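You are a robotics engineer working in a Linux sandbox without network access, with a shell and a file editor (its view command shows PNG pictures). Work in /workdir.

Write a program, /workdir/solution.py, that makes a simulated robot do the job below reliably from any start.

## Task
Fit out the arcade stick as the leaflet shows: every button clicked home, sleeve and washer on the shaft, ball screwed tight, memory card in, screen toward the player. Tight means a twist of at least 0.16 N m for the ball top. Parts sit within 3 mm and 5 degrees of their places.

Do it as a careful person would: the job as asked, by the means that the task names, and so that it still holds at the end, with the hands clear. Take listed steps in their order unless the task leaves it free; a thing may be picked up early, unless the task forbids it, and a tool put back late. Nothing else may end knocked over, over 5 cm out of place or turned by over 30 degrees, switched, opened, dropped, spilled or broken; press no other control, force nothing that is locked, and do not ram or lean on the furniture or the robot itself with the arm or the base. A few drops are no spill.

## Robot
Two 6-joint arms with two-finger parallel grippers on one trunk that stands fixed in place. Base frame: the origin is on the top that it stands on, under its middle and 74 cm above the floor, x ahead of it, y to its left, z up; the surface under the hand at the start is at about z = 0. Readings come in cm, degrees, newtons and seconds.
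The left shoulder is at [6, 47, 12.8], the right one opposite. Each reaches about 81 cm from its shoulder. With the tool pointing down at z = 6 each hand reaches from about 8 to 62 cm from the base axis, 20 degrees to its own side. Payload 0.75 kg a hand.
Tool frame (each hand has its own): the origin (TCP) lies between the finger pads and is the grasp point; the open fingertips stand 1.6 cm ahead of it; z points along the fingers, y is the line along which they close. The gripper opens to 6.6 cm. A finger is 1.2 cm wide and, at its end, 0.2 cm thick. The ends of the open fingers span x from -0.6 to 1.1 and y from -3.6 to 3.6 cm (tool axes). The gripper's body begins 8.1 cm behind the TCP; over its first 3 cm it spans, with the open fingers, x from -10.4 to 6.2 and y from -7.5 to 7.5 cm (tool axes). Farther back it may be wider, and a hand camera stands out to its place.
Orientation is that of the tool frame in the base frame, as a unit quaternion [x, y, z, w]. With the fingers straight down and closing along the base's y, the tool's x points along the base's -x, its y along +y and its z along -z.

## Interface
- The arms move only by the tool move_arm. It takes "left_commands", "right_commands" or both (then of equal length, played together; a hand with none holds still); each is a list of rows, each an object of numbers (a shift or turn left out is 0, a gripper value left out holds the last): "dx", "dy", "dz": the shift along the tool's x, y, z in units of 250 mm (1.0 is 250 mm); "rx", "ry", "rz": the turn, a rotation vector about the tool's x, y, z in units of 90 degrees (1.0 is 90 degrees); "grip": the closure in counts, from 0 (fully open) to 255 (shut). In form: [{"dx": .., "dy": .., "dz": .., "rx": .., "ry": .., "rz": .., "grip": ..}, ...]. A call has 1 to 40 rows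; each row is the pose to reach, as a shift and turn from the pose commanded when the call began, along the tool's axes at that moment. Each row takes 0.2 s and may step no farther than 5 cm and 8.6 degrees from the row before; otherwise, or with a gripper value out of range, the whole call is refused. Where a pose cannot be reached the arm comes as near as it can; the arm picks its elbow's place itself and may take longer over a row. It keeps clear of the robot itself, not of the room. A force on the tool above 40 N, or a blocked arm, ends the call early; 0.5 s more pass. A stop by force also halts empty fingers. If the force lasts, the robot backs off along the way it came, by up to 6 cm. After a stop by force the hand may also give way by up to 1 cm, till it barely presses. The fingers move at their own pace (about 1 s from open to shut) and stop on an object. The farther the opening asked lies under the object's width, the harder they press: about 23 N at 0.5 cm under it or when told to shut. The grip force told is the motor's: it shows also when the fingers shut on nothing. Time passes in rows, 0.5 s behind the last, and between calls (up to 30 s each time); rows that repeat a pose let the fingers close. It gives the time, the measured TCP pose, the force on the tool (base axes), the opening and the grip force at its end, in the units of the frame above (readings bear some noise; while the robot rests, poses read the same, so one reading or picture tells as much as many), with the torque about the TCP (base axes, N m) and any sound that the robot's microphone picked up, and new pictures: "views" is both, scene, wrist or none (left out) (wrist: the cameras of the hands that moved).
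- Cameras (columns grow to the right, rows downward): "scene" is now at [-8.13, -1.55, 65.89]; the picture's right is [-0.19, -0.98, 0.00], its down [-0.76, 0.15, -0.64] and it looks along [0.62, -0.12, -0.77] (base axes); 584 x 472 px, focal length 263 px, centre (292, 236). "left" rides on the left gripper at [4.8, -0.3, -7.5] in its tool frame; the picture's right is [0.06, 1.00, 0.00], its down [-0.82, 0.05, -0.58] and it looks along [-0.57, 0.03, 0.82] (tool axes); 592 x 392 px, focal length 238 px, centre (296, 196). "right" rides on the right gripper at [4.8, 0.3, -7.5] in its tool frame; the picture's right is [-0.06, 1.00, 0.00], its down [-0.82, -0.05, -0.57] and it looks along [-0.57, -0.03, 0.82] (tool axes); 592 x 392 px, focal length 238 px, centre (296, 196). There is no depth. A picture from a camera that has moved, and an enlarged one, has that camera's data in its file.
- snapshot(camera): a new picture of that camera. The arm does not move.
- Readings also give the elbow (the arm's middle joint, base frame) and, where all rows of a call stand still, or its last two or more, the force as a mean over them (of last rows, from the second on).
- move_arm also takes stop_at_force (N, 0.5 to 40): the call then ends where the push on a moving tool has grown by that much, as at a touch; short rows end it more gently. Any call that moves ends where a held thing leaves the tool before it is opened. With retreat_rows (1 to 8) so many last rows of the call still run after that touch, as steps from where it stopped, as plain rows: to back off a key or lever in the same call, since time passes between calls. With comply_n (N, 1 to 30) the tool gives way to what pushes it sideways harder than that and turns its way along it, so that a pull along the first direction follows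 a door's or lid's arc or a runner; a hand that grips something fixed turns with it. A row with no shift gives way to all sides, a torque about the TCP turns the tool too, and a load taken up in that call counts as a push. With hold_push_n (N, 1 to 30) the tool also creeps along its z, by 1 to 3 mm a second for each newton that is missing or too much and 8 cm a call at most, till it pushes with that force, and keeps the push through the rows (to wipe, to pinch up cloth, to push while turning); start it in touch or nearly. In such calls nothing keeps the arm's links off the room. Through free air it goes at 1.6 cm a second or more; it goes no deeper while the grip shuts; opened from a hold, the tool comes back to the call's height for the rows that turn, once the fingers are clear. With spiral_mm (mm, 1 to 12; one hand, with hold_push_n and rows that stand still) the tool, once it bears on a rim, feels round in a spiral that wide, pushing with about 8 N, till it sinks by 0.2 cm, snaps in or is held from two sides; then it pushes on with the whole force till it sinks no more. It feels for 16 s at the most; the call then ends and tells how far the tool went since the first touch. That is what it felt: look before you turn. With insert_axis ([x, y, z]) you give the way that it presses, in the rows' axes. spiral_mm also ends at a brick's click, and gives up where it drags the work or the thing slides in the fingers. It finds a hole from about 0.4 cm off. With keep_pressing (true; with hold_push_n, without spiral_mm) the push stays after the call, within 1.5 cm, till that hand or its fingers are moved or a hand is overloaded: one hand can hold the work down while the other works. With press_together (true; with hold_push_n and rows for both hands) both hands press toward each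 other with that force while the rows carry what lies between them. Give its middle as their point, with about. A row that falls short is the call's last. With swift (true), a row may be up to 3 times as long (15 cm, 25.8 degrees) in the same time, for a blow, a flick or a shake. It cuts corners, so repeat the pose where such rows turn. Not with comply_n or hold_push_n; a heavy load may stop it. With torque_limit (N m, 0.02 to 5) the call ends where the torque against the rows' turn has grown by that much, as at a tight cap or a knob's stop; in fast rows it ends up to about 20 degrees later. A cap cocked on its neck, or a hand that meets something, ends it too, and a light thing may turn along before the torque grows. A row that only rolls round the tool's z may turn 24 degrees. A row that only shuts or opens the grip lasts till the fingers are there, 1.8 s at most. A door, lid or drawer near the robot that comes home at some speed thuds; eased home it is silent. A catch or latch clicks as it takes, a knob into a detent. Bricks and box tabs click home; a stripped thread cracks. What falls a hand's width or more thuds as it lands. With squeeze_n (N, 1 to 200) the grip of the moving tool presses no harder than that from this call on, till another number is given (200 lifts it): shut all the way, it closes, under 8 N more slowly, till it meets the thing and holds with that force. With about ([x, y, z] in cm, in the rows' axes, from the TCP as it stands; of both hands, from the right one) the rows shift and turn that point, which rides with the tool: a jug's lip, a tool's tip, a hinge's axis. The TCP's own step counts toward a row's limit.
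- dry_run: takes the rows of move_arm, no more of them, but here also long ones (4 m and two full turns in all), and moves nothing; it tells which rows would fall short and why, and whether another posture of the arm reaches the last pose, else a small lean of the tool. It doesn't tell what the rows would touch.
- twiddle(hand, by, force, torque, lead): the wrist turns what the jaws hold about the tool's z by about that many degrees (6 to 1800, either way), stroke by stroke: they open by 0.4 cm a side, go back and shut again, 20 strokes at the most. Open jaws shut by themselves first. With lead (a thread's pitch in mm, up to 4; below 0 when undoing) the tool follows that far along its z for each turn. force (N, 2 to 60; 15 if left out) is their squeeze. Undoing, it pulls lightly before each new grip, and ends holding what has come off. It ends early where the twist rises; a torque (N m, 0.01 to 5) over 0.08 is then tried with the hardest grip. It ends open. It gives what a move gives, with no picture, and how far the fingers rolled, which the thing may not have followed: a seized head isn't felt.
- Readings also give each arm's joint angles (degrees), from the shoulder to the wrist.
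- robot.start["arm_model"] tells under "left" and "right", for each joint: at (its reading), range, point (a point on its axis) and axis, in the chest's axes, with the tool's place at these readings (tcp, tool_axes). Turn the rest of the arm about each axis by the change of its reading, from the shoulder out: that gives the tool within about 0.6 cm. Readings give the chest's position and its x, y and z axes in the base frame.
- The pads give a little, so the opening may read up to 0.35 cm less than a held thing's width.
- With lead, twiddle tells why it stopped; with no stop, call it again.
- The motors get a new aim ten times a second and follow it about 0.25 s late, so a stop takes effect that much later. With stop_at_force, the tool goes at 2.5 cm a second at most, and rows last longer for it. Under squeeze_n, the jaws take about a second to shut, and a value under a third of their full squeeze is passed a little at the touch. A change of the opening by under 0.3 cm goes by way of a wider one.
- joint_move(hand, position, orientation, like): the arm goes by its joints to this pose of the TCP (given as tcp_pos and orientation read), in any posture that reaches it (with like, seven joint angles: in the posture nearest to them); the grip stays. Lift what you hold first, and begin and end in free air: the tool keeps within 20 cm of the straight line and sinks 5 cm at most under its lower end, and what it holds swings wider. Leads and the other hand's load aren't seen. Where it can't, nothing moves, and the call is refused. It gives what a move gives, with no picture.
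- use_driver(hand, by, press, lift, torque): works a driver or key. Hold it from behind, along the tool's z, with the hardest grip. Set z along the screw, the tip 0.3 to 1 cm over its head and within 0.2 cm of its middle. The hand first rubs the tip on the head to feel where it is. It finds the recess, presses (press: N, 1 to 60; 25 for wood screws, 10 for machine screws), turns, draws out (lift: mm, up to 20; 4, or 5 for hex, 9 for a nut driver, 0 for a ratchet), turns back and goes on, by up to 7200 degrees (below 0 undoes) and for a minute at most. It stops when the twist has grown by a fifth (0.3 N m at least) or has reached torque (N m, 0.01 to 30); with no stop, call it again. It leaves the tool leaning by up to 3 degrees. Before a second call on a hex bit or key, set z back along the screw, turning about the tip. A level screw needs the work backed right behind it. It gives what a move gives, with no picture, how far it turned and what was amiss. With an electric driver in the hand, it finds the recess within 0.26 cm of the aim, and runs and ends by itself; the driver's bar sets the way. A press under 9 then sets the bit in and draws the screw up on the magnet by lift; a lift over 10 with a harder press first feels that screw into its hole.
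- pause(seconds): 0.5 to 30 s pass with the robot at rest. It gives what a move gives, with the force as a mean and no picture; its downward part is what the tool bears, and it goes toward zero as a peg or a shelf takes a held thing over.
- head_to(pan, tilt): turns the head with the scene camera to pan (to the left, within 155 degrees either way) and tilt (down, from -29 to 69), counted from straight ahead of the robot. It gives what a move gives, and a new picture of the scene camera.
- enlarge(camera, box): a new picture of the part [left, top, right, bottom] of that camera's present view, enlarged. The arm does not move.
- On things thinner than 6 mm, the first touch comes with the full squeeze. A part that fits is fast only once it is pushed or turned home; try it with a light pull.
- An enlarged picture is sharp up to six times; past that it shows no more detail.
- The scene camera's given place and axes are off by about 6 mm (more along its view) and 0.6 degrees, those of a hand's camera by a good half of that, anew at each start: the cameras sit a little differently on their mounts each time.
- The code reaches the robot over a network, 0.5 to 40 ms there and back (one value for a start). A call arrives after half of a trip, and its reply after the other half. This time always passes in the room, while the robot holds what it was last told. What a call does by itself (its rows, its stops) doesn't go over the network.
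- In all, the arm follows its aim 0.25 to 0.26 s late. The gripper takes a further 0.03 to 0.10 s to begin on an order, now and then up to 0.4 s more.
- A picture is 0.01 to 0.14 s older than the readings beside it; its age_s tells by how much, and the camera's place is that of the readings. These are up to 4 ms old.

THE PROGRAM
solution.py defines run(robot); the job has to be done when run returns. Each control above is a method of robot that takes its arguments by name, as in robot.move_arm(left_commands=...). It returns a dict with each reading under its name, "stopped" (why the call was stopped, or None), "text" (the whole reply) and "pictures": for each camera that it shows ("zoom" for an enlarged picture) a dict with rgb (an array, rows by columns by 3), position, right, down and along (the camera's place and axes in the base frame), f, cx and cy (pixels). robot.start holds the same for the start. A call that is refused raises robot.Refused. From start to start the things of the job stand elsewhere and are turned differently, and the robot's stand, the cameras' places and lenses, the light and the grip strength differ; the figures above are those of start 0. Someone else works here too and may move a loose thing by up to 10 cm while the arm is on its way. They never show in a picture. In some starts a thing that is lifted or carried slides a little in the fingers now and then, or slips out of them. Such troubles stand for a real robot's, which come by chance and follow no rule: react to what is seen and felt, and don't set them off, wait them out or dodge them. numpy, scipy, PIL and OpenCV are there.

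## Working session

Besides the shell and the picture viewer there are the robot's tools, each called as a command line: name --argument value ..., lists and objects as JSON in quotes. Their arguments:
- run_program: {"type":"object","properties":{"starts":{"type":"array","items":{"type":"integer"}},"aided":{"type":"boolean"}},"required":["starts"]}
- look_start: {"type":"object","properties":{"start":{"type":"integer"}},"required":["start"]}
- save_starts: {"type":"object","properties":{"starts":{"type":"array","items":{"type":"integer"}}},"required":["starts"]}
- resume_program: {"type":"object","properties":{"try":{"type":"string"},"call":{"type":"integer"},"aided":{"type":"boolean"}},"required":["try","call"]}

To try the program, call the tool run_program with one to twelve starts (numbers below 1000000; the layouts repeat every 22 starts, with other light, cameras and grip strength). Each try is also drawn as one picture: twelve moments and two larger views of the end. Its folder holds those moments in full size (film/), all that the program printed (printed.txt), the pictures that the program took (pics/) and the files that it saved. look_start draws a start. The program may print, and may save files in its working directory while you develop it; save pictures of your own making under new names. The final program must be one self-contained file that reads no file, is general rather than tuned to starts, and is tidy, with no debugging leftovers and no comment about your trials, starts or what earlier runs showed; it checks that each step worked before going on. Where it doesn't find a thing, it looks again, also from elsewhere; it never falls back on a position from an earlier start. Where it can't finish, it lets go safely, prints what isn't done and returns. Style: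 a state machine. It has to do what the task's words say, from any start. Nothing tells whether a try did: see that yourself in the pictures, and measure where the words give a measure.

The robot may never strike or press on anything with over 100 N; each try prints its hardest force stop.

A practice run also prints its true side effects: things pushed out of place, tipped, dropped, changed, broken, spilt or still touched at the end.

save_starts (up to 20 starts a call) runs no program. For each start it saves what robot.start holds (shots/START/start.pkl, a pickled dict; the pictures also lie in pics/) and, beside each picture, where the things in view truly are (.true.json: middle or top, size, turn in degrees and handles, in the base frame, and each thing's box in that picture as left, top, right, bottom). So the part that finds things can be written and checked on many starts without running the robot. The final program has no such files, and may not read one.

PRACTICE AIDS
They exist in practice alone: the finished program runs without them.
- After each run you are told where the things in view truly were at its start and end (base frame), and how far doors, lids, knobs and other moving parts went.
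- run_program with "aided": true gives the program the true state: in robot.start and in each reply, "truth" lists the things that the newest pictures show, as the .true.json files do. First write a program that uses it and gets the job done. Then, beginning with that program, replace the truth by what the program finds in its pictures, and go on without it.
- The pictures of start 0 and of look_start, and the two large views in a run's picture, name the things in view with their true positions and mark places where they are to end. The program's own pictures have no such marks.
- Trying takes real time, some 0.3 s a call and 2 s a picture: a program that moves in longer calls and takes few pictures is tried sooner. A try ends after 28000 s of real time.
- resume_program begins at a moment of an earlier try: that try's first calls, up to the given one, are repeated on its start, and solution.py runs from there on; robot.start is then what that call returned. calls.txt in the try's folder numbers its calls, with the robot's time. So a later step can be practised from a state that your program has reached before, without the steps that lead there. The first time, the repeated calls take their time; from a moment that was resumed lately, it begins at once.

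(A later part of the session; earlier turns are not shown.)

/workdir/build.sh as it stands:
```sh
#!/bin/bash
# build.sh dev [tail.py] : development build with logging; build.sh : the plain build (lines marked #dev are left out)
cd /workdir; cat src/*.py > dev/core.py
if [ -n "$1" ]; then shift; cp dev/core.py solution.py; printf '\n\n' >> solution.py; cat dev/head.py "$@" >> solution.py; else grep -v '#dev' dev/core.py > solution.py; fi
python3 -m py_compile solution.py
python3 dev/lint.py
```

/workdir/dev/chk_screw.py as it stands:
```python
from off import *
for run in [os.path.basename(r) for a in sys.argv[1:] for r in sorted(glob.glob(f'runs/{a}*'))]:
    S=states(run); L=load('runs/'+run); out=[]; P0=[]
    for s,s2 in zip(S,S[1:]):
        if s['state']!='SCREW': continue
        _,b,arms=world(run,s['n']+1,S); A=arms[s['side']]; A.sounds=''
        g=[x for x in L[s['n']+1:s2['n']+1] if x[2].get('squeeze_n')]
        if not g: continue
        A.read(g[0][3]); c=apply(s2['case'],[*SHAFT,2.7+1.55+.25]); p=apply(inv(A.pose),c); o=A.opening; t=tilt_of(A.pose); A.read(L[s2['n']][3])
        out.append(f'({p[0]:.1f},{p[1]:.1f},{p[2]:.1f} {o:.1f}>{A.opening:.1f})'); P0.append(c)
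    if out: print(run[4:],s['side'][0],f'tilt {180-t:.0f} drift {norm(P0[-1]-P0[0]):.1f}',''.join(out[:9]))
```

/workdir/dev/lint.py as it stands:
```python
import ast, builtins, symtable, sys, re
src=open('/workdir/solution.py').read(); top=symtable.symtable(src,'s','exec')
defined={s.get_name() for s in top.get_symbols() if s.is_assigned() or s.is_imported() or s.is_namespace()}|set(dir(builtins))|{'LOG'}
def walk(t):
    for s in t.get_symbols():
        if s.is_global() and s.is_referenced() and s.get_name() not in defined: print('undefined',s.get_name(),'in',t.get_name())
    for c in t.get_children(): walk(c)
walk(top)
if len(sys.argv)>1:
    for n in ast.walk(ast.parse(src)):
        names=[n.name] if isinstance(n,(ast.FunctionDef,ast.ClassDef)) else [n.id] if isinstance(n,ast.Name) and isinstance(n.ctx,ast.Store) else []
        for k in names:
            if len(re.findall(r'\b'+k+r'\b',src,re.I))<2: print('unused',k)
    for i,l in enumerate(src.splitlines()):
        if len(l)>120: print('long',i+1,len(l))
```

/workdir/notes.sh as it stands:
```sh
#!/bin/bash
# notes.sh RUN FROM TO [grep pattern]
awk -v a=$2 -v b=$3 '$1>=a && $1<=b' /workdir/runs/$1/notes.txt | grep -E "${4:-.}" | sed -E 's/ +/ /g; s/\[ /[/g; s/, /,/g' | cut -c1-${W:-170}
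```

```bash
cd /workdir && ./build.sh && python3 dev/lint.py x; wc -l solution.py; ls; ls src dev
```

```text
1971 solution.py
__pycache__
brief.py
build.sh
dev
mont.py
notes.sh
pics
py
resume.py
runs
shots
solution.py
src
start0
dev:
__pycache__
bundle.py
bundle2.py
chk_all.py
chk_calib.py
chk_case.py
chk_case2.py
chk_held.py
chk_hole.py
chk_lag.py
chk_mount.py
chk_plan.py
chk_rec.py
chk_screen.py
chk_screw.py
chk_shots.py
chk_survey.py
core.py
core_old.py
drop.py
ed.py
fingerfit.py
head.py
heldshow.py
hshow.py
jumps.py
lag2.py
lagfit.py
lastpic.py
lib0.py
lint.py
mk_sv.py
off.py
profilefit.py
reheld.py
surveys.pkl
sv.py
svall.py
svshow.py
t1.py
t10.py
t11.py
t12.py
t2.py
t3.py
t4.py
t5.py
t6.py
t7.py
t8.py
t9.py
vis0.py
x0.py

src:
10_geom.py
20_panel.py
30_parts.py
40_arm.py
50_plan.py
60_eyes.py
70_job.py
```

```bash
cd /workdir && ./py dev/chk_screw.py 043 2>&1 | tail -30; ls -d tries/* 2>/dev/null | tail -5; cat brief.py
```

```text
start95 l tilt 0 drift 0.4 (0.2,0.0,1.0 3.4>3.4)(0.0,0.0,1.0 3.5>3.4)(0.0,0.0,0.9 3.5>3.4)(-0.1,0.0,0.9 3.4>3.4)(0.1,0.1,0.4 3.4>3.3)(0.2,0.1,0.4 3.3>3.3)(0.0,-0.0,0.8 3.5>3.4)
#!/usr/bin/env python3
"""one line per part: the states gone through"""
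import sys,glob,re
for pat in sys.argv[1:]:
  for r in sorted(glob.glob(f'runs/{pat}*')):
    print(r); cur=None; out=[]
    for l in open(r+'/notes.txt'):
        m=re.match(r'(\d+) == (\w+) (.*) (left|right) ([\d.]+)',l)
        if m:
            if m[3]!=cur: cur=m[3]; out.append([f'  {m[1]} {cur.split()[0]}:'])
            out[-1].append(m[2].lower()+('(L)' if m[4]=='left' and m[2]!='CHOOSE' else ''))
        elif '!!' in l: out[-1].append('!!'+l.split('blocked')[1].strip()[:60])
    plain=0
    for o in out:
        s=' '.join(x for x in o[1:] if x!='choose'); s=re.sub(r'(\b\S+)( \1(?= |$))+',lambda m:f'{m[1]}*{m[0].count(" ")+1}',s)
        if s.replace('prepare survey calibrate ','') in ('grasp carry insert press check','grasp carry insert check','examine grasp carry insert press check'): plain+=1
        else: print(o[0],s[:400])
    print('  plain:',plain)
```

```bash
cd /workdir && ./build.sh dev && wc -l solution.py
```

```text
2044 solution.py
```

run_program --starts '[68,88,89,90,91,92,93,94,96,97,98,117]'

```text
start 68: the program ran to its end; ended at 693 s after 469 calls; force stops 0; side effects: none; picture: runs/044_start68/film.png
truly, at the start (base frame, cm): arcade stick case middle [35.6, -19.1, 4.5], turned -94.0 degrees; shaft sleeve middle [33.1, 12.3, 1.3], turned -136.0 degrees; dust washer middle [33.2, 0.6, 1.9], turned -84.0 degrees; memory card middle [46.1, 1.9, 3.3], turned -125.0 degrees; large red button middle [20.1, -49.0, 1.5], turned 37.0 degrees; large yellow button middle [55.7, -43.7, 1.5], turned 157.0 degrees; large green button middle [48.8, -22.4, 1.5], turned 3.0 degrees; large blue button middle [12.7, -18.2, 1.5], turned 138.0 degrees; large white button middle [31.8, -55.5, 1.5], turned -152.0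 degrees; large purple button middle [38.9, -41.8, 1.5], turned 137.0 degrees; small orange button middle [37.7, -51.1, 1.5], turned 172.0 degrees; small pink button middle [21.9, -37.4, 1.5], turned 24.0 degrees; ball top middle [20.5, -1.2, 1.6], turned -109.0 degrees; peg holder middle [33.2, 0.6, 1.2], turned -84.0 degrees; new fan middle [28.3, 30.5, 2.8], turned -90.0 degrees; fan holder middle [28.3, 30.5, 0.9], turned -90.0 degrees
truly, at the end (base frame, cm): arcade stick case middle [35.6, -19.1, 4.5], turned -94.0 degrees; shaft sleeve middle [35.0, -10.2, 6.6], turned -146.0 degrees; dust washer middle [35.0, -10.2, 5.4], turned -123.0 degrees; memory card middle [41.9, -17.4, 5.0], turned -94.0 degrees; large red button middle [30.9, -19.6, 4.6], turned 96.0 degrees; large yellow button middle [31.9, -23.5, 4.6], turned 80.0 degrees; large green button middle [31.7, -27.3, 4.6], turned -152.0 degrees; large blue button middle [34.9, -20.6, 4.6], turned 119.0 degrees; large white button middle [35.9, -24.5, 4.6], turned 161.0 degrees; large purple button middle [35.6, -28.2, 4.6], turned 164.0 degrees; small orange button middle [41.3, -26.3, 4.6], turned -150.0 degrees; small pink button middle [41.0, -30.1, 4.6], turned 44.0 degrees; ball top middle [35.0, -10.3, 9.7], turned 21.0 degrees; new fan middle [28.3, 30.5, 2.8], turned -90.0 degrees; fan holder middle [28.3, 30.5, 0.9], turned -90.0 degrees; red scrap tray middle [41.3, 29.0, 1.3], turned -90.0 degrees
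The arcade stick is fitted out.

start 88: the program ran to its end; ended at 838 s after 545 calls; force stops 0; side effects: none; picture: runs/044_start88/film.png
truly, at the start (base frame, cm): arcade stick case middle [26.3, -18.9, 4.5], turned 179.0 degrees; shaft sleeve middle [36.0, 13.1, 1.3], turned -81.0 degrees; dust washer middle [25.0, -3.1, 1.9], turned -89.0 degrees; memory card middle [33.3, 17.3, 3.3], turned 4.0 degrees; large red button middle [43.9, -41.3, 1.5], turned -6.0 degrees; large yellow button middle [48.3, -21.7, 1.5], turned 59.0 degrees; large green button middle [36.5, -37.3, 1.5], turned -29.0 degrees; large blue button middle [41.8, -3.7, 1.5], turned 20.0 degrees; large white button middle [47.4, -31.8, 1.5], turned -69.0 degrees; large purple button middle [16.5, -38.0, 1.5], turned -53.0 degrees; small orange button middle [37.5, 1.7, 1.5], turned 71.0 degrees; small pink button middle [47.1, -8.2, 1.5], turned -80.0 degrees; ball top middle [47.7, -1.9, 1.6], turned 18.0 degrees; new fan middle [28.3, 35.5, 2.8], turned -90.0 degrees; red scrap tray middle [41.3, 34.0, 1.3], turned -90.0 degrees; leaflet middle [64.2, 53.0, 13.3], turned -90.0 degrees
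truly, at the end (base frame, cm): arcade stick case middle [26.3, -18.9, 4.5], turned 179.0 degrees; shaft sleeve middle [35.1, -17.8, 6.6], turned -97.0 degrees; dust washer middle [35.1, -17.7, 5.4], turned -61.0 degrees; memory card middle [28.5, -25.1, 5.0], turned 179.0 degrees; large red button middle [25.6, -14.3, 4.6], turned 18.0 degrees; large yellow button middle [21.8, -15.6, 4.6], turned 49.0 degrees; large green button middle [18.0, -15.5, 4.6], turned 20.0 degrees; large blue button middle [24.8, -18.3, 4.6], turned 18.0 degrees; large white button middle [21.0, -19.6, 4.6], turned -87.0 degrees; large purple button middle [17.2, -19.5, 4.6], turned -17.0 degrees; small orange button middle [19.5, -25.0, 4.6], turned 74.0 degrees; small pink button middle [15.7, -25.0, 4.6], turned -48.0 degrees; ball top middle [35.2, -17.8, 9.7], turned 77.0 degrees; new fan middle [28.3, 35.5, 2.8], turned -90.0 degrees; fan holder middle [28.3, 35.5, 0.9], turned -90.0 degrees; memory module middle [25.0, -62.6, 2.4], turned 0.0 degrees
The arcade stick is fitted out.

start 89: the program ran to its end; ended at 786 s after 514 calls; force stops 0; side effects: none; picture: runs/044_start89/film.png
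truly, at the start (base frame, cm): arcade stick case middle [29.2, -13.5, 4.5], turned -89.0 degrees; shaft sleeve middle [22.8, 15.9, 1.3], turned -179.0 degrees; dust washer middle [25.4, 4.8, 1.9], turned -90.0 degrees; memory card middle [43.6, -5.8, 3.3], turned 135.0 degrees; large red button middle [44.8, -15.6, 1.5], turned -73.0 degrees; large yellow button middle [15.3, -30.3, 1.5], turned 115.0 degrees; large green button middle [35.8, -46.3, 1.5], turned 92.0 degrees; large blue button middle [16.2, -2.1, 1.5], turned -87.0 degrees; large white button middle [42.2, -27.9, 1.5], turned -176.0 degrees; large purple button middle [16.3, -16.6, 1.5], turned 75.0 degrees; small orange button middle [39.4, -34.1, 1.5], turned 125.0 degrees; small pink button middle [2.0, -33.5, 1.5], turned 80.0 degrees; ball top middle [42.8, 0.7, 1.6], turned -175.0 degrees; leaflet middle [59.2, 53.0, 13.3], turned -90.0 degrees; red scrap tray middle [36.3, 34.0, 1.3], turned -90.0 degrees; new fan middle [23.3, 35.5, 2.8], turned -90.0 degrees
truly, at the end (base frame, cm): arcade stick case middle [29.2, -13.5, 4.5], turned -89.0 degrees; shaft sleeve middle [27.8, -4.7, 6.6], turned 174.0 degrees; dust washer middle [27.8, -4.8, 5.4], turned -149.0 degrees; memory card middle [35.4, -11.1, 5.0], turned -89.0 degrees; large red button middle [24.6, -14.4, 4.6], turned -66.0 degrees; large yellow button middle [26.0, -18.1, 4.6], turned 103.0 degrees; large green button middle [26.1, -21.9, 4.6], turned 128.0 degrees; large blue button middle [28.6, -15.0, 4.6], turned -35.0 degrees; large white button middle [30.0, -18.8, 4.6], turned -145.0 degrees; large purple button middle [30.1, -22.6, 4.6], turned 100.0 degrees; small orange button middle [35.5, -20.2, 4.6], turned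 148.0 degrees; small pink button middle [35.6, -24.0, 4.6], turned 12.0 degrees; ball top middle [27.9, -4.7, 9.7], turned -37.0 degrees; new fan middle [23.3, 35.5, 2.8], turned -90.0 degrees; red scrap tray middle [36.3, 34.0, 1.3], turned -90.0 degrees; fan holder middle [23.3, 35.5, 0.9], turned -90.0 degrees
The arcade stick is fitted out.

start 90: the program ran to its end; ended at 695 s after 483 calls; force stops 0; side effects: none; picture: runs/044_start90/film.png
truly, at the start (base frame, cm): arcade stick case middle [35.5, -19.1, 4.5], turned -94.0 degrees; shaft sleeve middle [33.1, 12.3, 1.3], turned -136.0 degrees; dust washer middle [33.2, 0.6, 1.9], turned -84.0 degrees; memory card middle [46.1, 1.8, 3.3], turned -125.0 degrees; large red button middle [20.1, -49.0, 1.5], turned 37.0 degrees; large yellow button middle [55.7, -43.7, 1.5], turned 157.0 degrees; large green button middle [48.8, -22.4, 1.5], turned 3.0 degrees; large blue button middle [12.7, -18.2, 1.5], turned 138.0 degrees; large white button middle [31.8, -55.5, 1.5], turned -152.0 degrees; large purple button middle [38.9, -41.8, 1.5], turned 137.0 degrees; small orange button middle [37.6, -51.1, 1.5], turned 172.0 degrees; small pink button middle [21.9, -37.4, 1.5], turned 24.0 degrees; ball top middle [20.5, -1.2, 1.6], turned -109.0 degrees; new fan middle [28.3, 30.5, 2.8], turned -90.0 degrees; leaflet middle [64.2, 48.0, 13.3], turned -90.0 degrees; red scrap tray middle [41.3, 29.0, 1.3], turned -90.0 degrees
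truly, at the end (base frame, cm): arcade stick case middle [35.2, -19.3, 4.5], turned -93.0 degrees; shaft sleeve middle [34.3, -10.5, 6.6], turned 173.0 degrees; dust washer middle [34.4, -10.5, 5.4], turned -131.0 degrees; memory card middle [41.5, -17.4, 5.0], turned -93.0 degrees; large red button middle [30.5, -19.9, 4.6], turned 77.0 degrees; large yellow button middle [31.7, -23.8, 4.6], turned 90.0 degrees; large green button middle [31.5, -27.6, 4.6], turned -136.0 degrees; large blue button middle [34.5, -20.8, 4.6], turned 114.0 degrees; large white button middle [35.6, -24.7, 4.6], turned -42.0 degrees; large purple button middle [35.4, -28.5, 4.6], turned 174.0 degrees; small orange button middle [41.0, -26.4, 4.6], turned -131.0 degrees; small pink button middle [40.9, -30.2, 4.6], turned 44.0 degrees; ball top middle [34.4, -10.5, 9.7], turned -22.0 degrees; new fan middle [28.3, 30.5, 2.8], turned -90.0 degrees; fan holder middle [28.3, 30.5, 0.9], turned -90.0 degrees; memory module middle [25.0, -67.6, 2.4], turned 0.0 degrees
The arcade stick is fitted out.

start 91: the program ran to its end; ended at 864 s after 554 calls; force stops 0; side effects: none; picture: runs/044_start91/film.png
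truly, at the start (base frame, cm): arcade stick case middle [27.4, -16.9, 4.5], turned -93.0 degrees; shaft sleeve middle [31.9, 3.3, 1.3], turned -131.0 degrees; dust washer middle [15.2, 7.1, 1.9], turned -94.0 degrees; memory card middle [43.2, 16.1, 3.3], turned -34.0 degrees; large red button middle [50.7, -38.3, 1.5], turned 165.0 degrees; large yellow button middle [42.5, -22.8, 1.5], turned 5.0 degrees; large green button middle [20.2, -42.3, 1.5], turned 80.0 degrees; large blue button middle [26.5, -35.3, 1.5], turned 112.0 degrees; large white button middle [43.2, -48.0, 1.5], turned 18.0 degrees; large purple button middle [34.4, -40.8, 1.5], turned 163.0 degrees; small orange button middle [11.2, -17.5, 1.5], turned 4.0 degrees; small pink button middle [40.9, -33.2, 1.5], turned -64.0 degrees; ball top middle [42.2, 4.4, 1.6], turned 15.0 degrees; leaflet middle [59.2, 53.0, 13.3], turned -90.0 degrees; red scrap tray middle [36.3, 34.0, 1.3], turned -90.0 degrees; new fan middle [23.3, 35.5, 2.8], turned -90.0 degrees
truly, at the end (base frame, cm): arcade stick case middle [27.4, -16.9, 4.5], turned -93.0 degrees; shaft sleeve middle [26.7, -8.0, 6.6], turned 169.0 degrees; dust washer middle [26.7, -8.1, 5.4], turned -158.0 degrees; memory card middle [33.7, -15.0, 5.0], turned -93.0 degrees; large red button middle [22.8, -17.4, 4.6], turned 137.0 degrees; large yellow button middle [23.9, -21.3, 4.6], turned 8.0 degrees; large green button middle [23.6, -25.1, 4.6], turned 101.0 degrees; large blue button middle [26.7, -18.3, 4.6], turned 128.0 degrees; large white button middle [27.8, -22.2, 4.6], turned 60.0 degrees; large purple button middle [27.6, -26.0, 4.6], turned -164.0 degrees; small orange button middle [33.2, -24.0, 4.6], turned -36.0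 degrees; small pink button middle [33.0, -27.8, 4.6], turned -36.0 degrees; ball top middle [26.7, -8.0, 9.7], turned 123.0 degrees; new fan middle [23.3, 35.5, 2.8], turned -90.0 degrees; fan holder middle [23.3, 35.5, 0.9], turned -90.0 degrees; red scrap tray middle [36.3, 34.0, 1.3], turned -90.0 degrees
The arcade stick is fitted out.

start 92: the program ran to its end; ended at 834 s after 573 calls; force stops 0; side effects: none; picture: runs/044_start92/film.png
truly, at the start (base frame, cm): arcade stick case middle [31.2, -12.3, 4.5], turned -87.0 degrees; shaft sleeve middle [49.4, -2.7, 1.3], turned 60.0 degrees; dust washer middle [30.4, 11.0, 1.9], turned -84.0 degrees; memory card middle [48.9, -16.0, 3.3], turned 4.0 degrees; large red button middle [25.3, -30.2, 1.5], turned 169.0 degrees; large yellow button middle [13.5, -32.1, 1.5], turned -110.0 degrees; large green button middle [37.4, -48.4, 1.5], turned -56.0 degrees; large blue button middle [15.2, -14.3, 1.5], turned -97.0 degrees; large white button middle [48.4, -44.9, 1.5], turned 138.0 degrees; large purple button middle [45.0, -23.0, 1.5], turned 116.0 degrees; small orange button middle [32.3, -42.2, 1.5], turned 53.0 degrees; small pink button middle [42.8, -31.8, 1.5], turned 72.0 degrees; ball top middle [51.5, 12.8, 1.6], turned -164.0 degrees; peg holder middle [30.4, 11.0, 1.2], turned -84.0 degrees; processor fan middle [40.0, -63.5, 0.8], turned -90.0 degrees; memory module middle [25.0, -62.6, 2.4], turned 0.0 degrees
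truly, at the end (base frame, cm): arcade stick case middle [30.2, -11.2, 4.5], turned -86.0 degrees; shaft sleeve middle [28.4, -2.5, 6.6], turned 53.0 degrees; dust washer middle [28.5, -2.5, 5.4], turned -140.0 degrees; memory card middle [36.2, -8.6, 5.0], turned -86.0 degrees; large red button middle [25.6, -12.3, 4.6], turned 167.0 degrees; large yellow button middle [27.2, -16.0, 4.6], turned -121.0 degrees; large green button middle [27.4, -19.8, 4.6], turned -9.0 degrees; large blue button middle [29.7, -12.7, 4.6], turned -118.0 degrees; large white button middle [31.2, -16.4, 4.6], turned -159.0 degrees; large purple button middle [31.4, -20.2, 4.6], turned 132.0 degrees; small orange button middle [36.8, -17.6, 4.6], turned 84.0 degrees; small pink button middle [37.0, -21.4, 4.6], turned 106.0 degrees; ball top middle [28.4, -2.5, 9.7], turned -115.0 degrees; new fan middle [28.3, 35.5, 2.8], turned -90.0 degrees; fan holder middle [28.3, 35.5, 0.9], turned -90.0 degrees; memory module middle [25.0, -62.6, 2.4], turned 0.0 degrees
The arcade stick is fitted out.

start 93: the program ran to its end; ended at 814 s after 527 calls; force stops 0; side effects: none; picture: runs/044_start93/film.png
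truly, at the start (base frame, cm): arcade stick case middle [27.8, -13.4, 4.5], turned -89.0 degrees; shaft sleeve middle [8.6, -18.0, 1.3], turned -26.0 degrees; dust washer middle [23.5, 10.6, 1.9], turned -94.0 degrees; memory card middle [38.1, 9.7, 3.3], turned -110.0 degrees; large red button middle [13.1, -30.5, 1.5], turned 118.0 degrees; large yellow button middle [29.9, -32.2, 1.5], turned -99.0 degrees; large green button middle [25.8, -46.8, 1.5], turned -52.0 degrees; large blue button middle [53.7, -43.9, 1.5], turned -171.0 degrees; large white button middle [40.0, -36.1, 1.5], turned 150.0 degrees; large purple button middle [13.5, -11.0, 1.5], turned 54.0 degrees; small orange button middle [25.0, -38.8, 1.5], turned 1.0 degrees; small pink button middle [40.8, -17.1, 1.5], turned -130.0 degrees; ball top middle [11.2, 2.7, 1.6], turned -14.0 degrees; leaflet middle [59.2, 53.0, 13.3], turned -90.0 degrees; red scrap tray middle [36.3, 34.0, 1.3], turned -90.0 degrees; new fan middle [23.3, 35.5, 2.8], turned -90.0 degrees
truly, at the end (base frame, cm): arcade stick case middle [27.7, -13.5, 4.5], turned -88.0 degrees; shaft sleeve middle [26.2, -4.7, 6.6], turned -98.0 degrees; dust washer middle [26.2, -4.8, 5.4], turned -150.0 degrees; memory card middle [33.8, -11.1, 5.0], turned -88.0 degrees; large red button middle [23.1, -14.4, 4.6], turned 133.0 degrees; large yellow button middle [24.5, -18.2, 4.6], turned -116.0 degrees; large green button middle [24.6, -22.0, 4.6], turned 21.0 degrees; large blue button middle [27.1, -15.0, 4.6], turned -92.0 degrees; large white button middle [28.5, -18.7, 4.6], turned -175.0 degrees; large purple button middle [28.7, -22.5, 4.6], turned 13.0 degrees; small orange button middle [34.1, -20.1, 4.6], turned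 19.0 degrees; small pink button middle [34.2, -23.9, 4.6], turned -100.0 degrees; ball top middle [26.2, -4.7, 9.7], turned 95.0 degrees; new fan middle [23.3, 35.5, 2.8], turned -90.0 degrees; fan holder middle [23.3, 35.5, 0.9], turned -90.0 degrees; red scrap tray middle [36.3, 34.0, 1.3], turned -90.0 degrees
The arcade stick is fitted out.

start 94: the program ran to its end; ended at 957 s after 607 calls; force stops 0; side effects: none; picture: runs/044_start94/film.png
truly, at the start (base frame, cm): arcade stick case middle [31.9, -17.3, 4.5], turned -89.0 degrees; shaft sleeve middle [19.3, -18.5, 1.3], turned -38.0 degrees; dust washer middle [39.8, 1.6, 1.9], turned -86.0 degrees; memory card middle [44.9, -24.5, 3.3], turned 83.0 degrees; large red button middle [40.6, -39.2, 1.5], turned 123.0 degrees; large yellow button middle [46.3, -36.2, 1.5], turned -175.0 degrees; large green button middle [13.7, -25.6, 1.5], turned -136.0 degrees; large blue button middle [18.5, -48.3, 1.5], turned -72.0 degrees; large white button middle [42.9, -50.6, 1.5], turned 9.0 degrees; large purple button middle [52.1, -42.4, 1.5], turned 37.0 degrees; small orange button middle [22.9, -35.3, 1.5], turned -94.0 degrees; small pink button middle [34.3, -44.2, 1.5], turned -144.0 degrees; ball top middle [27.4, 10.1, 1.6], turned -127.0 degrees; new fan middle [28.3, 30.5, 2.8], turned -90.0 degrees; red scrap tray middle [41.3, 29.0, 1.3], turned -90.0 degrees; leaflet middle [64.2, 48.0, 13.3], turned -90.0 degrees
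truly, at the end (base frame, cm): arcade stick case middle [31.7, -17.5, 4.5], turned -88.0 degrees; shaft sleeve middle [30.2, -8.7, 6.6], turned -29.0 degrees; dust washer middle [30.3, -8.7, 5.4], turned -119.0 degrees; memory card middle [37.8, -15.1, 5.0], turned -88.0 degrees; large red button middle [27.1, -18.4, 4.6], turned -172.0 degrees; large yellow button middle [28.5, -22.2, 4.6], turned -160.0 degrees; large green button middle [28.6, -26.0, 4.6], turned -167.0 degrees; large blue button middle [31.1, -19.0, 4.6], turned -145.0 degrees; large white button middle [32.5, -22.7, 4.6], turned 71.0 degrees; large purple button middle [32.6, -26.5, 4.6], turned -10.0 degrees; small orange button middle [38.1, -24.1, 4.6], turned -93.0 degrees; small pink button middle [38.2, -27.9, 4.6], turned -100.0 degrees; ball top middle [30.2, -8.7, 9.7], turned -9.0 degrees; new fan middle [28.3, 30.5, 2.8], turned -90.0 degrees; fan holder middle [28.3, 30.5, 0.9], turned -90.0 degrees; memory module middle [25.0, -67.5, 2.4], turned 0.0 degrees
blue button: CARRY was cut short (stopped in row 17 (right hand): the held thing left the tool; the commanded pose is now the measured one)
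The arcade stick is fitted out.

start 96: the program ran to its end; ended at 795 s after 519 calls; force stops 0; side effects: none; picture: runs/044_start96/film.png
truly, at the start (base frame, cm): arcade stick case middle [32.6, -14.6, 4.5], turned -83.0 degrees; shaft sleeve middle [47.3, 0.6, 1.3], turned 3.0 degrees; dust washer middle [34.1, 9.0, 1.9], turned -98.0 degrees; memory card middle [41.0, 21.3, 3.3], turned -116.0 degrees; large red button middle [31.9, -49.2, 1.5], turned 55.0 degrees; large yellow button middle [35.8, -36.4, 1.5], turned 127.0 degrees; large green button middle [47.9, -16.7, 1.5], turned 122.0 degrees; large blue button middle [15.6, -29.5, 1.5], turned -109.0 degrees; large white button middle [47.2, -48.1, 1.5], turned 105.0 degrees; large purple button middle [17.4, -17.3, 1.5], turned -133.0 degrees; small orange button middle [28.5, -41.8, 1.5], turned 179.0 degrees; small pink button middle [47.8, -33.0, 1.5], turned 152.0 degrees; ball top middle [49.4, -9.2, 1.6], turned -91.0 degrees; peg holder middle [34.1, 9.0, 1.2], turned -98.0 degrees; leaflet middle [62.8, -15.5, 13.3], turned -89.0 degrees; red scrap tray middle [41.3, 34.0, 1.3], turned -90.0 degrees
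truly, at the end (base frame, cm): arcade stick case middle [32.6, -14.6, 4.5], turned -83.0 degrees; shaft sleeve middle [30.3, -6.0, 6.6], turned -24.0 degrees; dust washer middle [30.3, -5.9, 5.4], turned -111.0 degrees; memory card middle [38.4, -11.6, 5.0], turned -83.0 degrees; large red button middle [28.1, -15.9, 4.6], turned 139.0 degrees; large yellow button middle [29.9, -19.5, 4.6], turned 164.0 degrees; large green button middle [30.4, -23.3, 4.6], turned 100.0 degrees; large blue button middle [32.2, -16.1, 4.6], turned -101.0 degrees; large white button middle [33.9, -19.7, 4.6], turned 169.0 degrees; large purple button middle [34.4, -23.5, 4.6], turned -168.0 degrees; small orange button middle [39.6, -20.5, 4.6], turned -142.0 degrees; small pink button middle [40.1, -24.3, 4.6], turned 153.0 degrees; ball top middle [30.3, -6.0, 9.7], turned 45.0 degrees; new fan middle [28.3, 35.5, 2.8], turned -90.0 degrees; fan holder middle [28.3, 35.5, 0.9], turned -90.0 degrees; memory module middle [25.0, -62.6, 2.4], turned 0.0 degrees
memory card: GRASP was cut short (stopped in row 7 (right hand): the held thing left the tool; the commanded pose is now the measured one)
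The arcade stick is fitted out.

start 97: the program ran to its end; ended at 894 s after 589 calls; force stops 0; side effects: none; picture: runs/044_start97/film.png
truly, at the start (base frame, cm): arcade stick case middle [29.1, -15.8, 4.5], turned -93.0 degrees; shaft sleeve middle [9.1, 7.5, 0.7], turned 73.0 degrees; dust washer middle [18.9, 5.4, 1.9], turned -85.0 degrees; memory card middle [17.2, 14.2, 3.3], turned 179.0 degrees; large red button middle [13.7, -10.7, 1.5], turned 45.0 degrees; large yellow button middle [41.4, -34.8, 1.5], turned -36.0 degrees; large green button middle [13.8, -35.9, 1.5], turned -69.0 degrees; large blue button middle [45.2, -24.4, 1.5], turned -9.0 degrees; large white button middle [10.5, -23.8, 1.5], turned -60.0 degrees; large purple button middle [43.6, -14.4, 1.5], turned -148.0 degrees; small orange button middle [27.6, -46.8, 1.5], turned 7.0 degrees; small pink button middle [39.1, 4.7, 1.5], turned 2.0 degrees; ball top middle [25.3, 0.1, 1.7], turned -17.0 degrees; leaflet middle [59.1, 53.0, 13.3], turned -90.0 degrees; red scrap tray middle [36.3, 34.0, 1.3], turned -90.0 degrees; new fan middle [23.3, 35.5, 2.8], turned -90.0 degrees
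truly, at the end (base frame, cm): arcade stick case middle [28.8, -16.0, 4.5], turned -92.0 degrees; shaft sleeve middle [27.8, -7.2, 6.6], turned -50.0 degrees; dust washer middle [27.9, -7.1, 5.4], turned -109.0 degrees; memory card middle [35.0, -13.9, 5.0], turned -92.0 degrees; large red button middle [24.2, -16.7, 4.6], turned 36.0 degrees; large yellow button middle [25.3, -20.5, 4.6], turned 1.0 degrees; large green button middle [25.2, -24.3, 4.6], turned -80.0 degrees; large blue button middle [28.1, -17.5, 4.6], turned 2.0 degrees; large white button middle [29.3, -21.3, 4.6], turned -78.0 degrees; large purple button middle [29.2, -25.1, 4.6], turned -140.0 degrees; small orange button middle [34.8, -23.0, 4.6], turned 50.0 degrees; small pink button middle [34.7, -26.8, 4.6], turned -12.0 degrees; ball top middle [27.8, -7.2, 9.7], turned 46.0 degrees; new fan middle [23.3, 35.5, 2.8], turned -90.0 degrees; fan holder middle [23.3, 35.5, 0.9], turned -90.0 degrees; red scrap tray middle [36.3, 34.0, 1.3], turned -90.0 degrees
The arcade stick is fitted out.

start 98: the program ran to its end; ended at 742 s after 491 calls; force stops 0; side effects: none; picture: runs/044_start98/film.png
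truly, at the start (base frame, cm): arcade stick case middle [23.6, -13.4, 4.5], turned -102.0 degrees; shaft sleeve middle [46.5, 3.3, 1.3], turned -149.0 degrees; dust washer middle [25.1, 10.5, 1.9], turned -105.0 degrees; memory card middle [42.5, 4.3, 3.3], turned -82.0 degrees; large red button middle [27.0, -37.9, 1.5], turned 146.0 degrees; large yellow button middle [42.7, -33.8, 1.5], turned 24.0 degrees; large green button middle [17.0, -34.7, 1.5], turned 65.0 degrees; large blue button middle [41.6, -41.1, 1.5], turned 78.0 degrees; large white button middle [51.4, -33.2, 1.5], turned 156.0 degrees; large purple button middle [24.5, -46.4, 1.5], turned -12.0 degrees; small orange button middle [35.8, -34.8, 1.5], turned -118.0 degrees; small pink button middle [40.8, -24.6, 1.5], turned 166.0 degrees; ball top middle [42.3, -6.8, 1.6], turned -48.0 degrees; leaflet middle [59.1, 53.0, 13.3], turned -90.0 degrees; red scrap tray middle [36.3, 34.0, 1.3], turned -90.0 degrees; new fan middle [23.3, 35.5, 2.8], turned -90.0 degrees
truly, at the end (base frame, cm): arcade stick case middle [23.6, -13.5, 4.5], turned -102.0 degrees; shaft sleeve middle [24.3, -4.6, 6.6], turned 101.0 degrees; dust washer middle [24.3, -4.7, 5.4], turned -118.0 degrees; memory card middle [30.1, -12.6, 5.0], turned -102.0 degrees; large red button middle [18.9, -13.3, 4.6], turned -127.0 degrees; large yellow button middle [19.4, -17.2, 4.6], turned 73.0 degrees; large green button middle [18.6, -21.0, 4.6], turned 49.0 degrees; large blue button middle [22.7, -14.8, 4.6], turned 130.0 degrees; large white button middle [23.1, -18.8, 4.6], turned 124.0 degrees; large purple button middle [22.3, -22.5, 4.6], turned 51.0 degrees; small orange button middle [28.2, -21.4, 4.6], turned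 -99.0 degrees; small pink button middle [27.4, -25.1, 4.6], turned 171.0 degrees; ball top middle [24.3, -4.6, 9.7], turned 74.0 degrees; new fan middle [23.3, 35.5, 2.8], turned -90.0 degrees; red scrap tray middle [36.3, 34.0, 1.3], turned -90.0 degrees; fan holder middle [23.3, 35.5, 0.9], turned -90.0 degrees
The arcade stick is fitted out.

start 117: the program ran to its end; ended at 940 s after 602 calls; force stops 0; side effects: none; picture: runs/044_start117/film.png
truly, at the start (base frame, cm): arcade stick case middle [27.9, -13.2, 4.5], turned -91.0 degrees; shaft sleeve middle [37.6, 7.7, 1.3], turned 62.0 degrees; dust washer middle [22.1, 10.2, 1.9], turned -95.0 degrees; memory card middle [5.6, -8.4, 3.3], turned -109.0 degrees; large red button middle [18.3, -37.8, 1.5], turned 8.0 degrees; large yellow button middle [30.6, -31.8, 1.5], turned 65.0 degrees; large green button middle [44.0, -32.6, 1.5], turned -87.0 degrees; large blue button middle [42.3, -26.1, 1.5], turned -7.0 degrees; large white button middle [44.2, -18.2, 1.5], turned 87.0 degrees; large purple button middle [38.3, -34.6, 1.5], turned -1.0 degrees; small orange button middle [44.3, -13.1, 1.5], turned 111.0 degrees; small pink button middle [27.7, -43.5, 1.5], turned 45.0 degrees; ball top middle [36.9, 13.8, 1.6], turned 12.0 degrees; leaflet middle [59.2, 53.0, 13.3], turned -90.0 degrees; red scrap tray middle [36.3, 34.0, 1.3], turned -90.0 degrees; new fan middle [23.3, 35.5, 2.8], turned -90.0 degrees
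truly, at the end (base frame, cm): arcade stick case middle [27.9, -13.0, 4.5], turned -91.0 degrees; shaft sleeve middle [26.8, -4.2, 6.6], turned -22.0 degrees; dust washer middle [26.8, -4.2, 5.4], turned 46.0 degrees; memory card middle [34.1, -10.9, 5.0], turned -91.0 degrees; large red button middle [23.2, -13.8, 4.6], turned 65.0 degrees; large yellow button middle [24.5, -17.6, 4.6], turned 26.0 degrees; large green button middle [24.4, -21.4, 4.6], turned -102.0 degrees; large blue button middle [27.2, -14.5, 4.6], turned 24.0 degrees; large white button middle [28.5, -18.4, 4.6], turned 91.0 degrees; large purple button middle [28.4, -22.2, 4.6], turned 32.0 degrees; small orange button middle [33.9, -19.9, 4.6], turned 100.0 degrees; small pink button middle [33.9, -23.7, 4.6], turned 78.0 degrees; ball top middle [26.8, -4.2, 9.7], turned -3.0 degrees; new fan middle [23.3, 35.5, 2.8], turned -90.0 degrees; red scrap tray middle [36.3, 34.0, 1.3], turned -90.0 degrees; fan holder middle [23.3, 35.5, 0.9], turned -90.0 degrees
The arcade stick is fitted out.
```

```bash
cd /workdir && ./brief.py 044 && ./py dev/chk_screw.py 044; ls runs/044_start92
```

```text
runs/044_start117
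  304 memory: examine grasp carry insert carry insert carry insert put_down examine grasp carry insert press check
  427 sleeve: calibrate(L) grasp(L) carry(L) insert(L) check(L)
  461 washer: grasp(L) carry(L) insert(L) carry(L) insert(L) check(L)
  511 ball: examine(L) grasp(L) carry(L) insert(L) thread(L) screw(L)*7 tighten(L) check(L) finish(L)
  plain: 8
runs/044_start68
  0 purple: prepare survey calibrate grasp carry*2 insert press check
  395 ball: examine grasp carry insert thread screw*7 tighten check finish
  plain: 10
runs/044_start88
  283 memory: examine calibrate(L) grasp(L) put_down(L) examine(L) grasp carry insert press check
  420 ball: examine grasp put_down examine grasp carry insert thread screw*7 tighten check finish
  plain: 10
runs/044_start89
  143 yellow: grasp survey grasp carry insert press check
  331 sleeve: calibrate(L) grasp(L) carry(L) insert(L) check(L)
  400 ball: examine grasp put_down examine grasp carry insert thread screw*7 tighten check finish
  plain: 9
runs/044_start90
  382 ball: examine grasp carry insert thread screw*7 tighten check finish
  plain: 11
runs/044_start91
  287 memory: examine calibrate(L) grasp(L) put_down(L) examine(L) grasp carry insert press check
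  417 ball: examine grasp put_down examine grasp carry insert thread carry insert thread screw*7 tighten check finish
  plain: 10
runs/044_start92
  84 blue: grasp*2 carry insert press check
  405 ball: examine calibrate(L) examine(L) grasp(L) put_down(L) examine(L) grasp carry insert thread screw*6 tighten screw tighten check screw tighten check finish
  plain: 10
runs/044_start93
  108 green: grasp survey grasp carry insert press check
  400 ball: examine grasp put_down examine grasp carry insert thread screw*7 tighten check finish
  plain: 10
runs/044_start94
  77 blue: grasp carry !!stopped in row 17 (right hand): the held thing left the tool recover survey grasp carry insert press check*2 survey grasp put_down grasp put_down grasp carry insert press check
  472 ball: examine*2 grasp put_down examine grasp carry insert thread screw*7 tighten check finish
  plain: 10
runs/044_start96
  273 memory: examine calibrate(L) examine(L) grasp(L) put_down(L) examine(L) grasp !!stopped in row 7 (right hand): the held thing left the tool; recover survey examine grasp carry insert press check
  403 washer: grasp(L) carry(L) insert(L) check(L)
  437 ball: examine(L) grasp carry insert thread screw*7 tighten check finish
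  plain: 9
runs/044_start97
  315 sleeve: grasp put_down grasp carry insert check
  394 ball: examine grasp put_down examine grasp put_down examine grasp carry insert thread screw*6 tighten screw tighten check finish
  plain: 10
runs/044_start98
  335 sleeve: grasp calibrate(L) grasp(L) carry(L) insert(L) check(L)
  376 washer: grasp(L) carry(L) insert(L) check(L)
  405 ball: examine(L) grasp carry insert thread screw*7 tighten check finish
  plain: 9
start117 l tilt 1 drift 0.1 (-0.1,0.0,1.1 3.5>3.4)(0.1,0.1,0.7 3.5>3.4)(0.0,0.0,0.7 3.4>3.3)(-0.1,-0.0,1.0 3.6>3.4)(0.1,0.0,0.7 3.4>3.4)(-0.0,0.0,0.7 3.4>3.4)(-0.0,-0.0,0.5 3.5>3.4)
start68 r tilt 1 drift 0.0 (-0.1,0.0,0.7 3.5>3.4)(0.0,0.1,0.7 3.6>3.3)(-0.0,0.1,0.7 3.6>3.4)(0.0,0.0,0.8 3.5>3.4)(0.0,-0.0,0.8 3.4>3.4)(0.0,0.0,0.8 3.5>3.4)(0.0,0.0,0.5 3.6>3.4)
start88 r tilt 0 drift 0.0 (-0.1,-0.1,1.0 3.4>3.4)(-0.1,-0.1,0.9 3.5>3.4)(-0.2,-0.0,0.8 3.5>3.4)(-0.2,-0.1,0.6 3.4>3.4)(-0.1,-0.1,0.5 3.4>3.4)(-0.0,-0.0,0.4 3.5>3.4)(-0.1,-0.1,0.4 3.5>3.4)
start89 r tilt 1 drift 0.0 (0.1,-0.1,1.1 3.5>3.4)(-0.1,-0.0,0.7 3.6>3.4)(-0.1,-0.1,0.8 3.4>3.4)(-0.1,-0.1,0.8 3.4>3.4)(-0.1,-0.1,0.9 3.4>3.4)(-0.1,-0.1,0.8 3.4>3.4)(-0.1,-0.1,0.4 3.4>3.4)
start90 r tilt 1 drift 0.6 (0.0,-0.1,1.0 3.5>3.4)(0.0,-0.0,1.0 3.5>3.4)(-0.0,-0.1,0.7 3.5>3.4)(-0.1,-0.1,0.8 3.4>3.3)(0.0,-0.1,0.5 3.5>3.4)(-0.0,-0.1,0.6 3.5>3.4)(-0.0,-0.0,0.5 3.6>3.5)
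start91 r tilt 1 drift 0.0 (0.1,0.0,0.9 3.6>3.4)(0.0,0.1,0.9 3.4>3.3)(0.0,0.0,0.8 3.6>3.4)(0.1,0.1,0.7 3.4>3.4)(0.1,0.1,0.7 3.5>3.4)(0.1,0.1,0.7 3.5>3.4)(0.0,0.1,0.7 3.4>3.4)
start92 r tilt 0 drift 3.5 (-0.0,0.1,1.0 3.4>3.4)(0.0,0.0,1.1 3.5>3.4)(-0.0,0.1,1.0 3.5>3.4)(0.1,0.0,0.6 3.5>3.4)(-0.0,0.1,0.8 3.5>3.4)(0.1,0.1,0.5 3.4>3.3)(0.1,0.0,0.4 3.5>3.1)(0.1,0.1,0.5 3.5>3.2)
start93 r tilt 1 drift 0.2 (0.1,0.1,0.9 3.4>3.4)(-0.0,0.1,1.0 3.5>3.4)(0.1,0.1,0.7 3.6>3.4)(-0.0,0.1,0.8 3.5>3.4)(0.1,0.1,0.9 3.5>3.4)(0.0,0.1,0.5 3.4>3.4)(0.0,0.0,0.5 3.5>3.4)
start94 r tilt 0 drift 0.2 (-0.0,0.0,1.0 3.5>3.4)(-0.1,0.0,0.9 3.5>3.4)(0.0,-0.0,0.7 3.5>3.4)(-0.0,0.0,0.8 3.5>3.4)(0.1,0.0,0.6 3.5>3.4)(0.1,0.0,0.5 3.5>3.4)(-0.0,-0.1,0.5 3.6>3.4)
start96 r tilt 1 drift 0.1 (0.0,-0.1,0.7 3.4>3.3)(-0.0,-0.1,0.6 3.4>3.3)(0.0,-0.1,0.7 3.6>3.4)(-0.0,-0.1,0.7 3.5>3.4)(0.0,-0.1,0.8 3.5>3.4)(0.0,-0.1,0.8 3.4>3.4)(0.0,-0.1,0.5 3.5>3.4)
start97 r tilt 1 drift 0.3 (-0.0,0.0,0.8 3.6>3.4)(-0.1,0.0,1.1 3.5>3.4)(0.0,0.1,0.7 3.5>3.4)(0.1,0.0,0.6 3.4>3.4)(-0.0,0.0,0.7 3.5>3.4)(-0.1,0.0,0.7 3.5>3.4)(0.0,0.1,0.4 3.5>3.4)
start98 r tilt 1 drift 0.0 (0.0,0.0,1.1 3.6>3.4)(0.1,0.0,1.0 3.5>3.4)(0.1,0.1,1.0 3.5>3.4)(0.0,0.1,0.8 3.4>3.4)(0.0,0.1,0.9 3.5>3.4)(0.1,-0.0,0.6 3.6>3.3)(0.1,0.1,0.6 3.4>3.4)
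calls.txt
film
film.png
log.pkl
my
notes.txt
pics
printed.txt
solution.py
states.pkl
```

View /workdir/runs/044_start92/film.png

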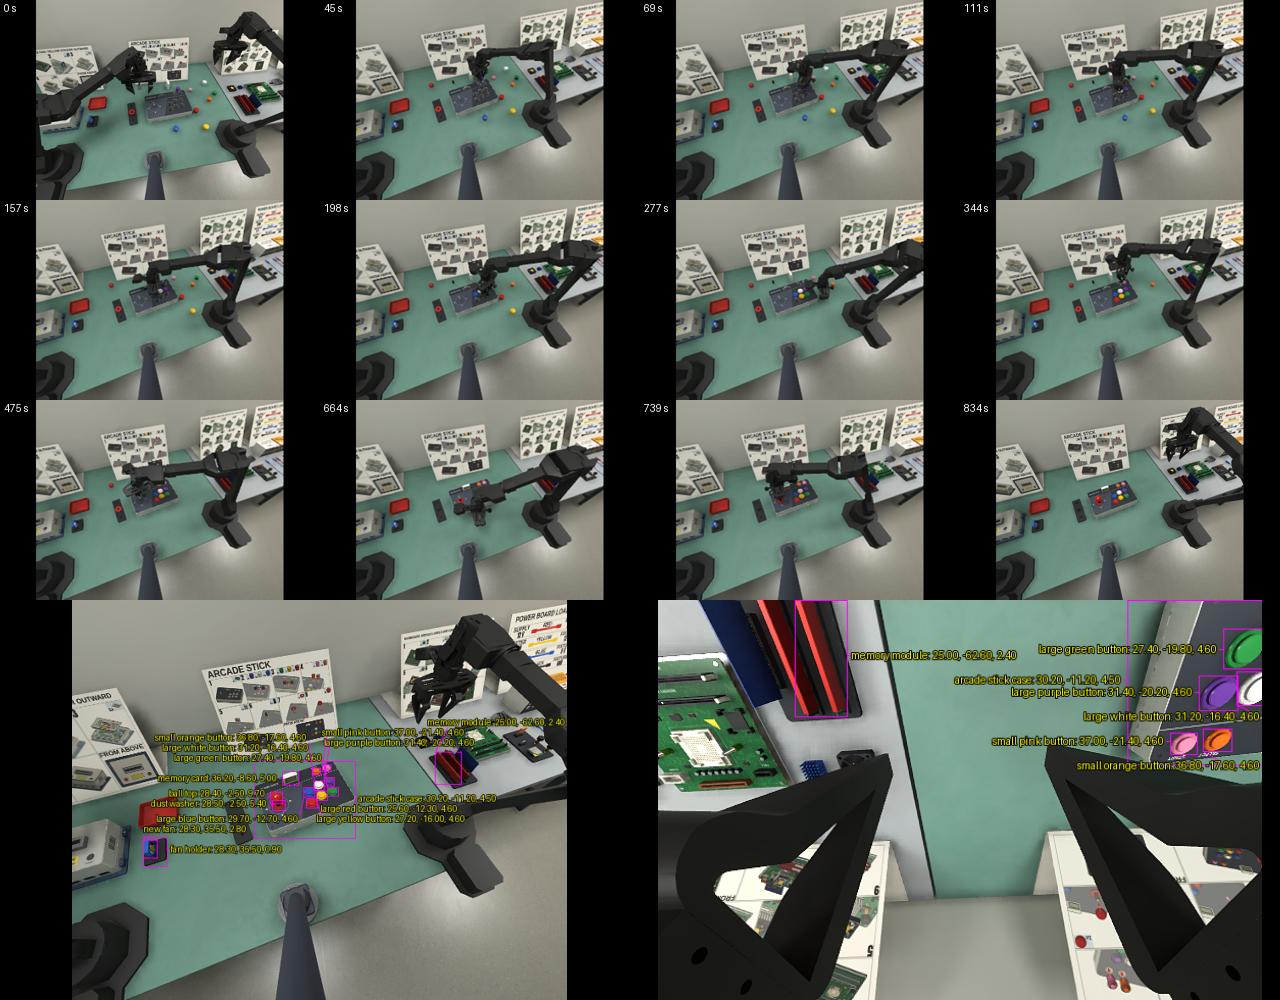

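```bash
cd /workdir && W=170 ./notes.sh 044_start92 505 573
```

```text
505 free twist -0.011023310699320981
506 over_seat [0.01 -0.03 0.16 -0.04 -0.05] 0.91
508 stroke 0.042823117859774384 [1.2 1.3 -0.4] []
508 == SCREW ball top right 748.2
510 free twist 0.022331793354050875
511 over_seat [0.02 -0.03 0.06 0.01 -0.05] 0.91
515 stroke 0.05008846186531762 [0. 0.1 0.3] []
515 == TIGHTEN ball top right 761.1
517 free twist 0.010492309169198279
518 over_seat [-0.05 0.02 0.03 0.03 0.04] 0.86
535 twists [0.02 0.04 0.04 0.06 0.08 0.06 0.06 0.11 0.08 0.08 0.06 0.03 0.09 0.06 0.04 0.02] []
535 == SCREW ball top right 777.1
537 free twist 0.018082980699349917
538 over_seat [0. -0.03 -0.01 -0.01 -0.03] 0.98
540 stroke 0.0451157166148214 [1.7 6.9 -0.7] []
540 == TIGHTEN ball top right 784.8
542 free twist -0.5332316188608647
543 over_seat [0.05 0.04 0.22 0.02 -0.04] 0.48
545 == CHECK ball top right 791.4
547 over_seat [0.04 0.06 0.07 -0.03 -0.01] 0.67
547 check 0.07276968851320387 []
548 == SCREW ball top right 795.4
550 free twist -0.017668577832477814
551 over_seat [0.02 -0.04 -0.15 -0.02 -0.03] 0.94
556 stroke 0.3401748246498251 [-2.2 -12.2 6.8] []
556 == TIGHTEN ball top right 807.9
558 free twist -0.066474953970351
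559 over_seat [-0.03 0.02 0.03 0.03 0.01] 0.59
567 twists [0.4 0.41 0.4 ] []
569 == CHECK ball top right 825.1
571 over_seat [-0.08 0.05 -0.12 -0. -0.02] 0.83
571 check -0.11813889044082782 []
571 == FINISH ball top right 827.4
```

```bash
cd /workdir && grep -n "def \|^class " src/70_job.py
```

```text
14:class State(Enum):
39:class Job:
42:    def __init__(self, robot):
49:    def begin(self, part):
62:    def run(self):
84:    def prepare(self):
89:    def survey(self):
95:    def search(self):
113:    def choose(self):
141:    def calibrate(self):
152:    def examine(self):
189:    def grasp(self):
218:    def put_down(self):
240:    def carry(self):
248:    def insert(self):
285:    def press(self):
309:    def thread(self):
327:    def screw(self):
338:    def tighten(self):
353:    def check(self):
387:    def recover(self):
406:    def finish(self):
417:    def price(self, plan):
423:    def best(self, plans):
426:    def onward(self, grasp, hold, spots, bound=np.inf):
437:    def next_with_part(self):
440:    def try_again(self):
447:    def lose(self):
456:    def find_case(self, then):
462:    def screen_in_front(self):
477:    def employ(self, arm):
484:    def park(self):
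490:    def travel(self, goal, opening=None):
498:    def descend(self, goal, step):
508:    def let_go(self, opening):
513:    def regrip_ball(self, roll, squeeze):
539:    def tool_at(self, height):
544:    def foot_over_seat(self):
548:    def holding(self):
551:    def check_hold(self, view):
561:    def look_at_work(self, close):
573:    def at(self): return P(inv(self.bench.case @ shift(*self.part.seat[:2])) @ self.arm.pose @ self.hold)  #dev
576:def run(robot):
```

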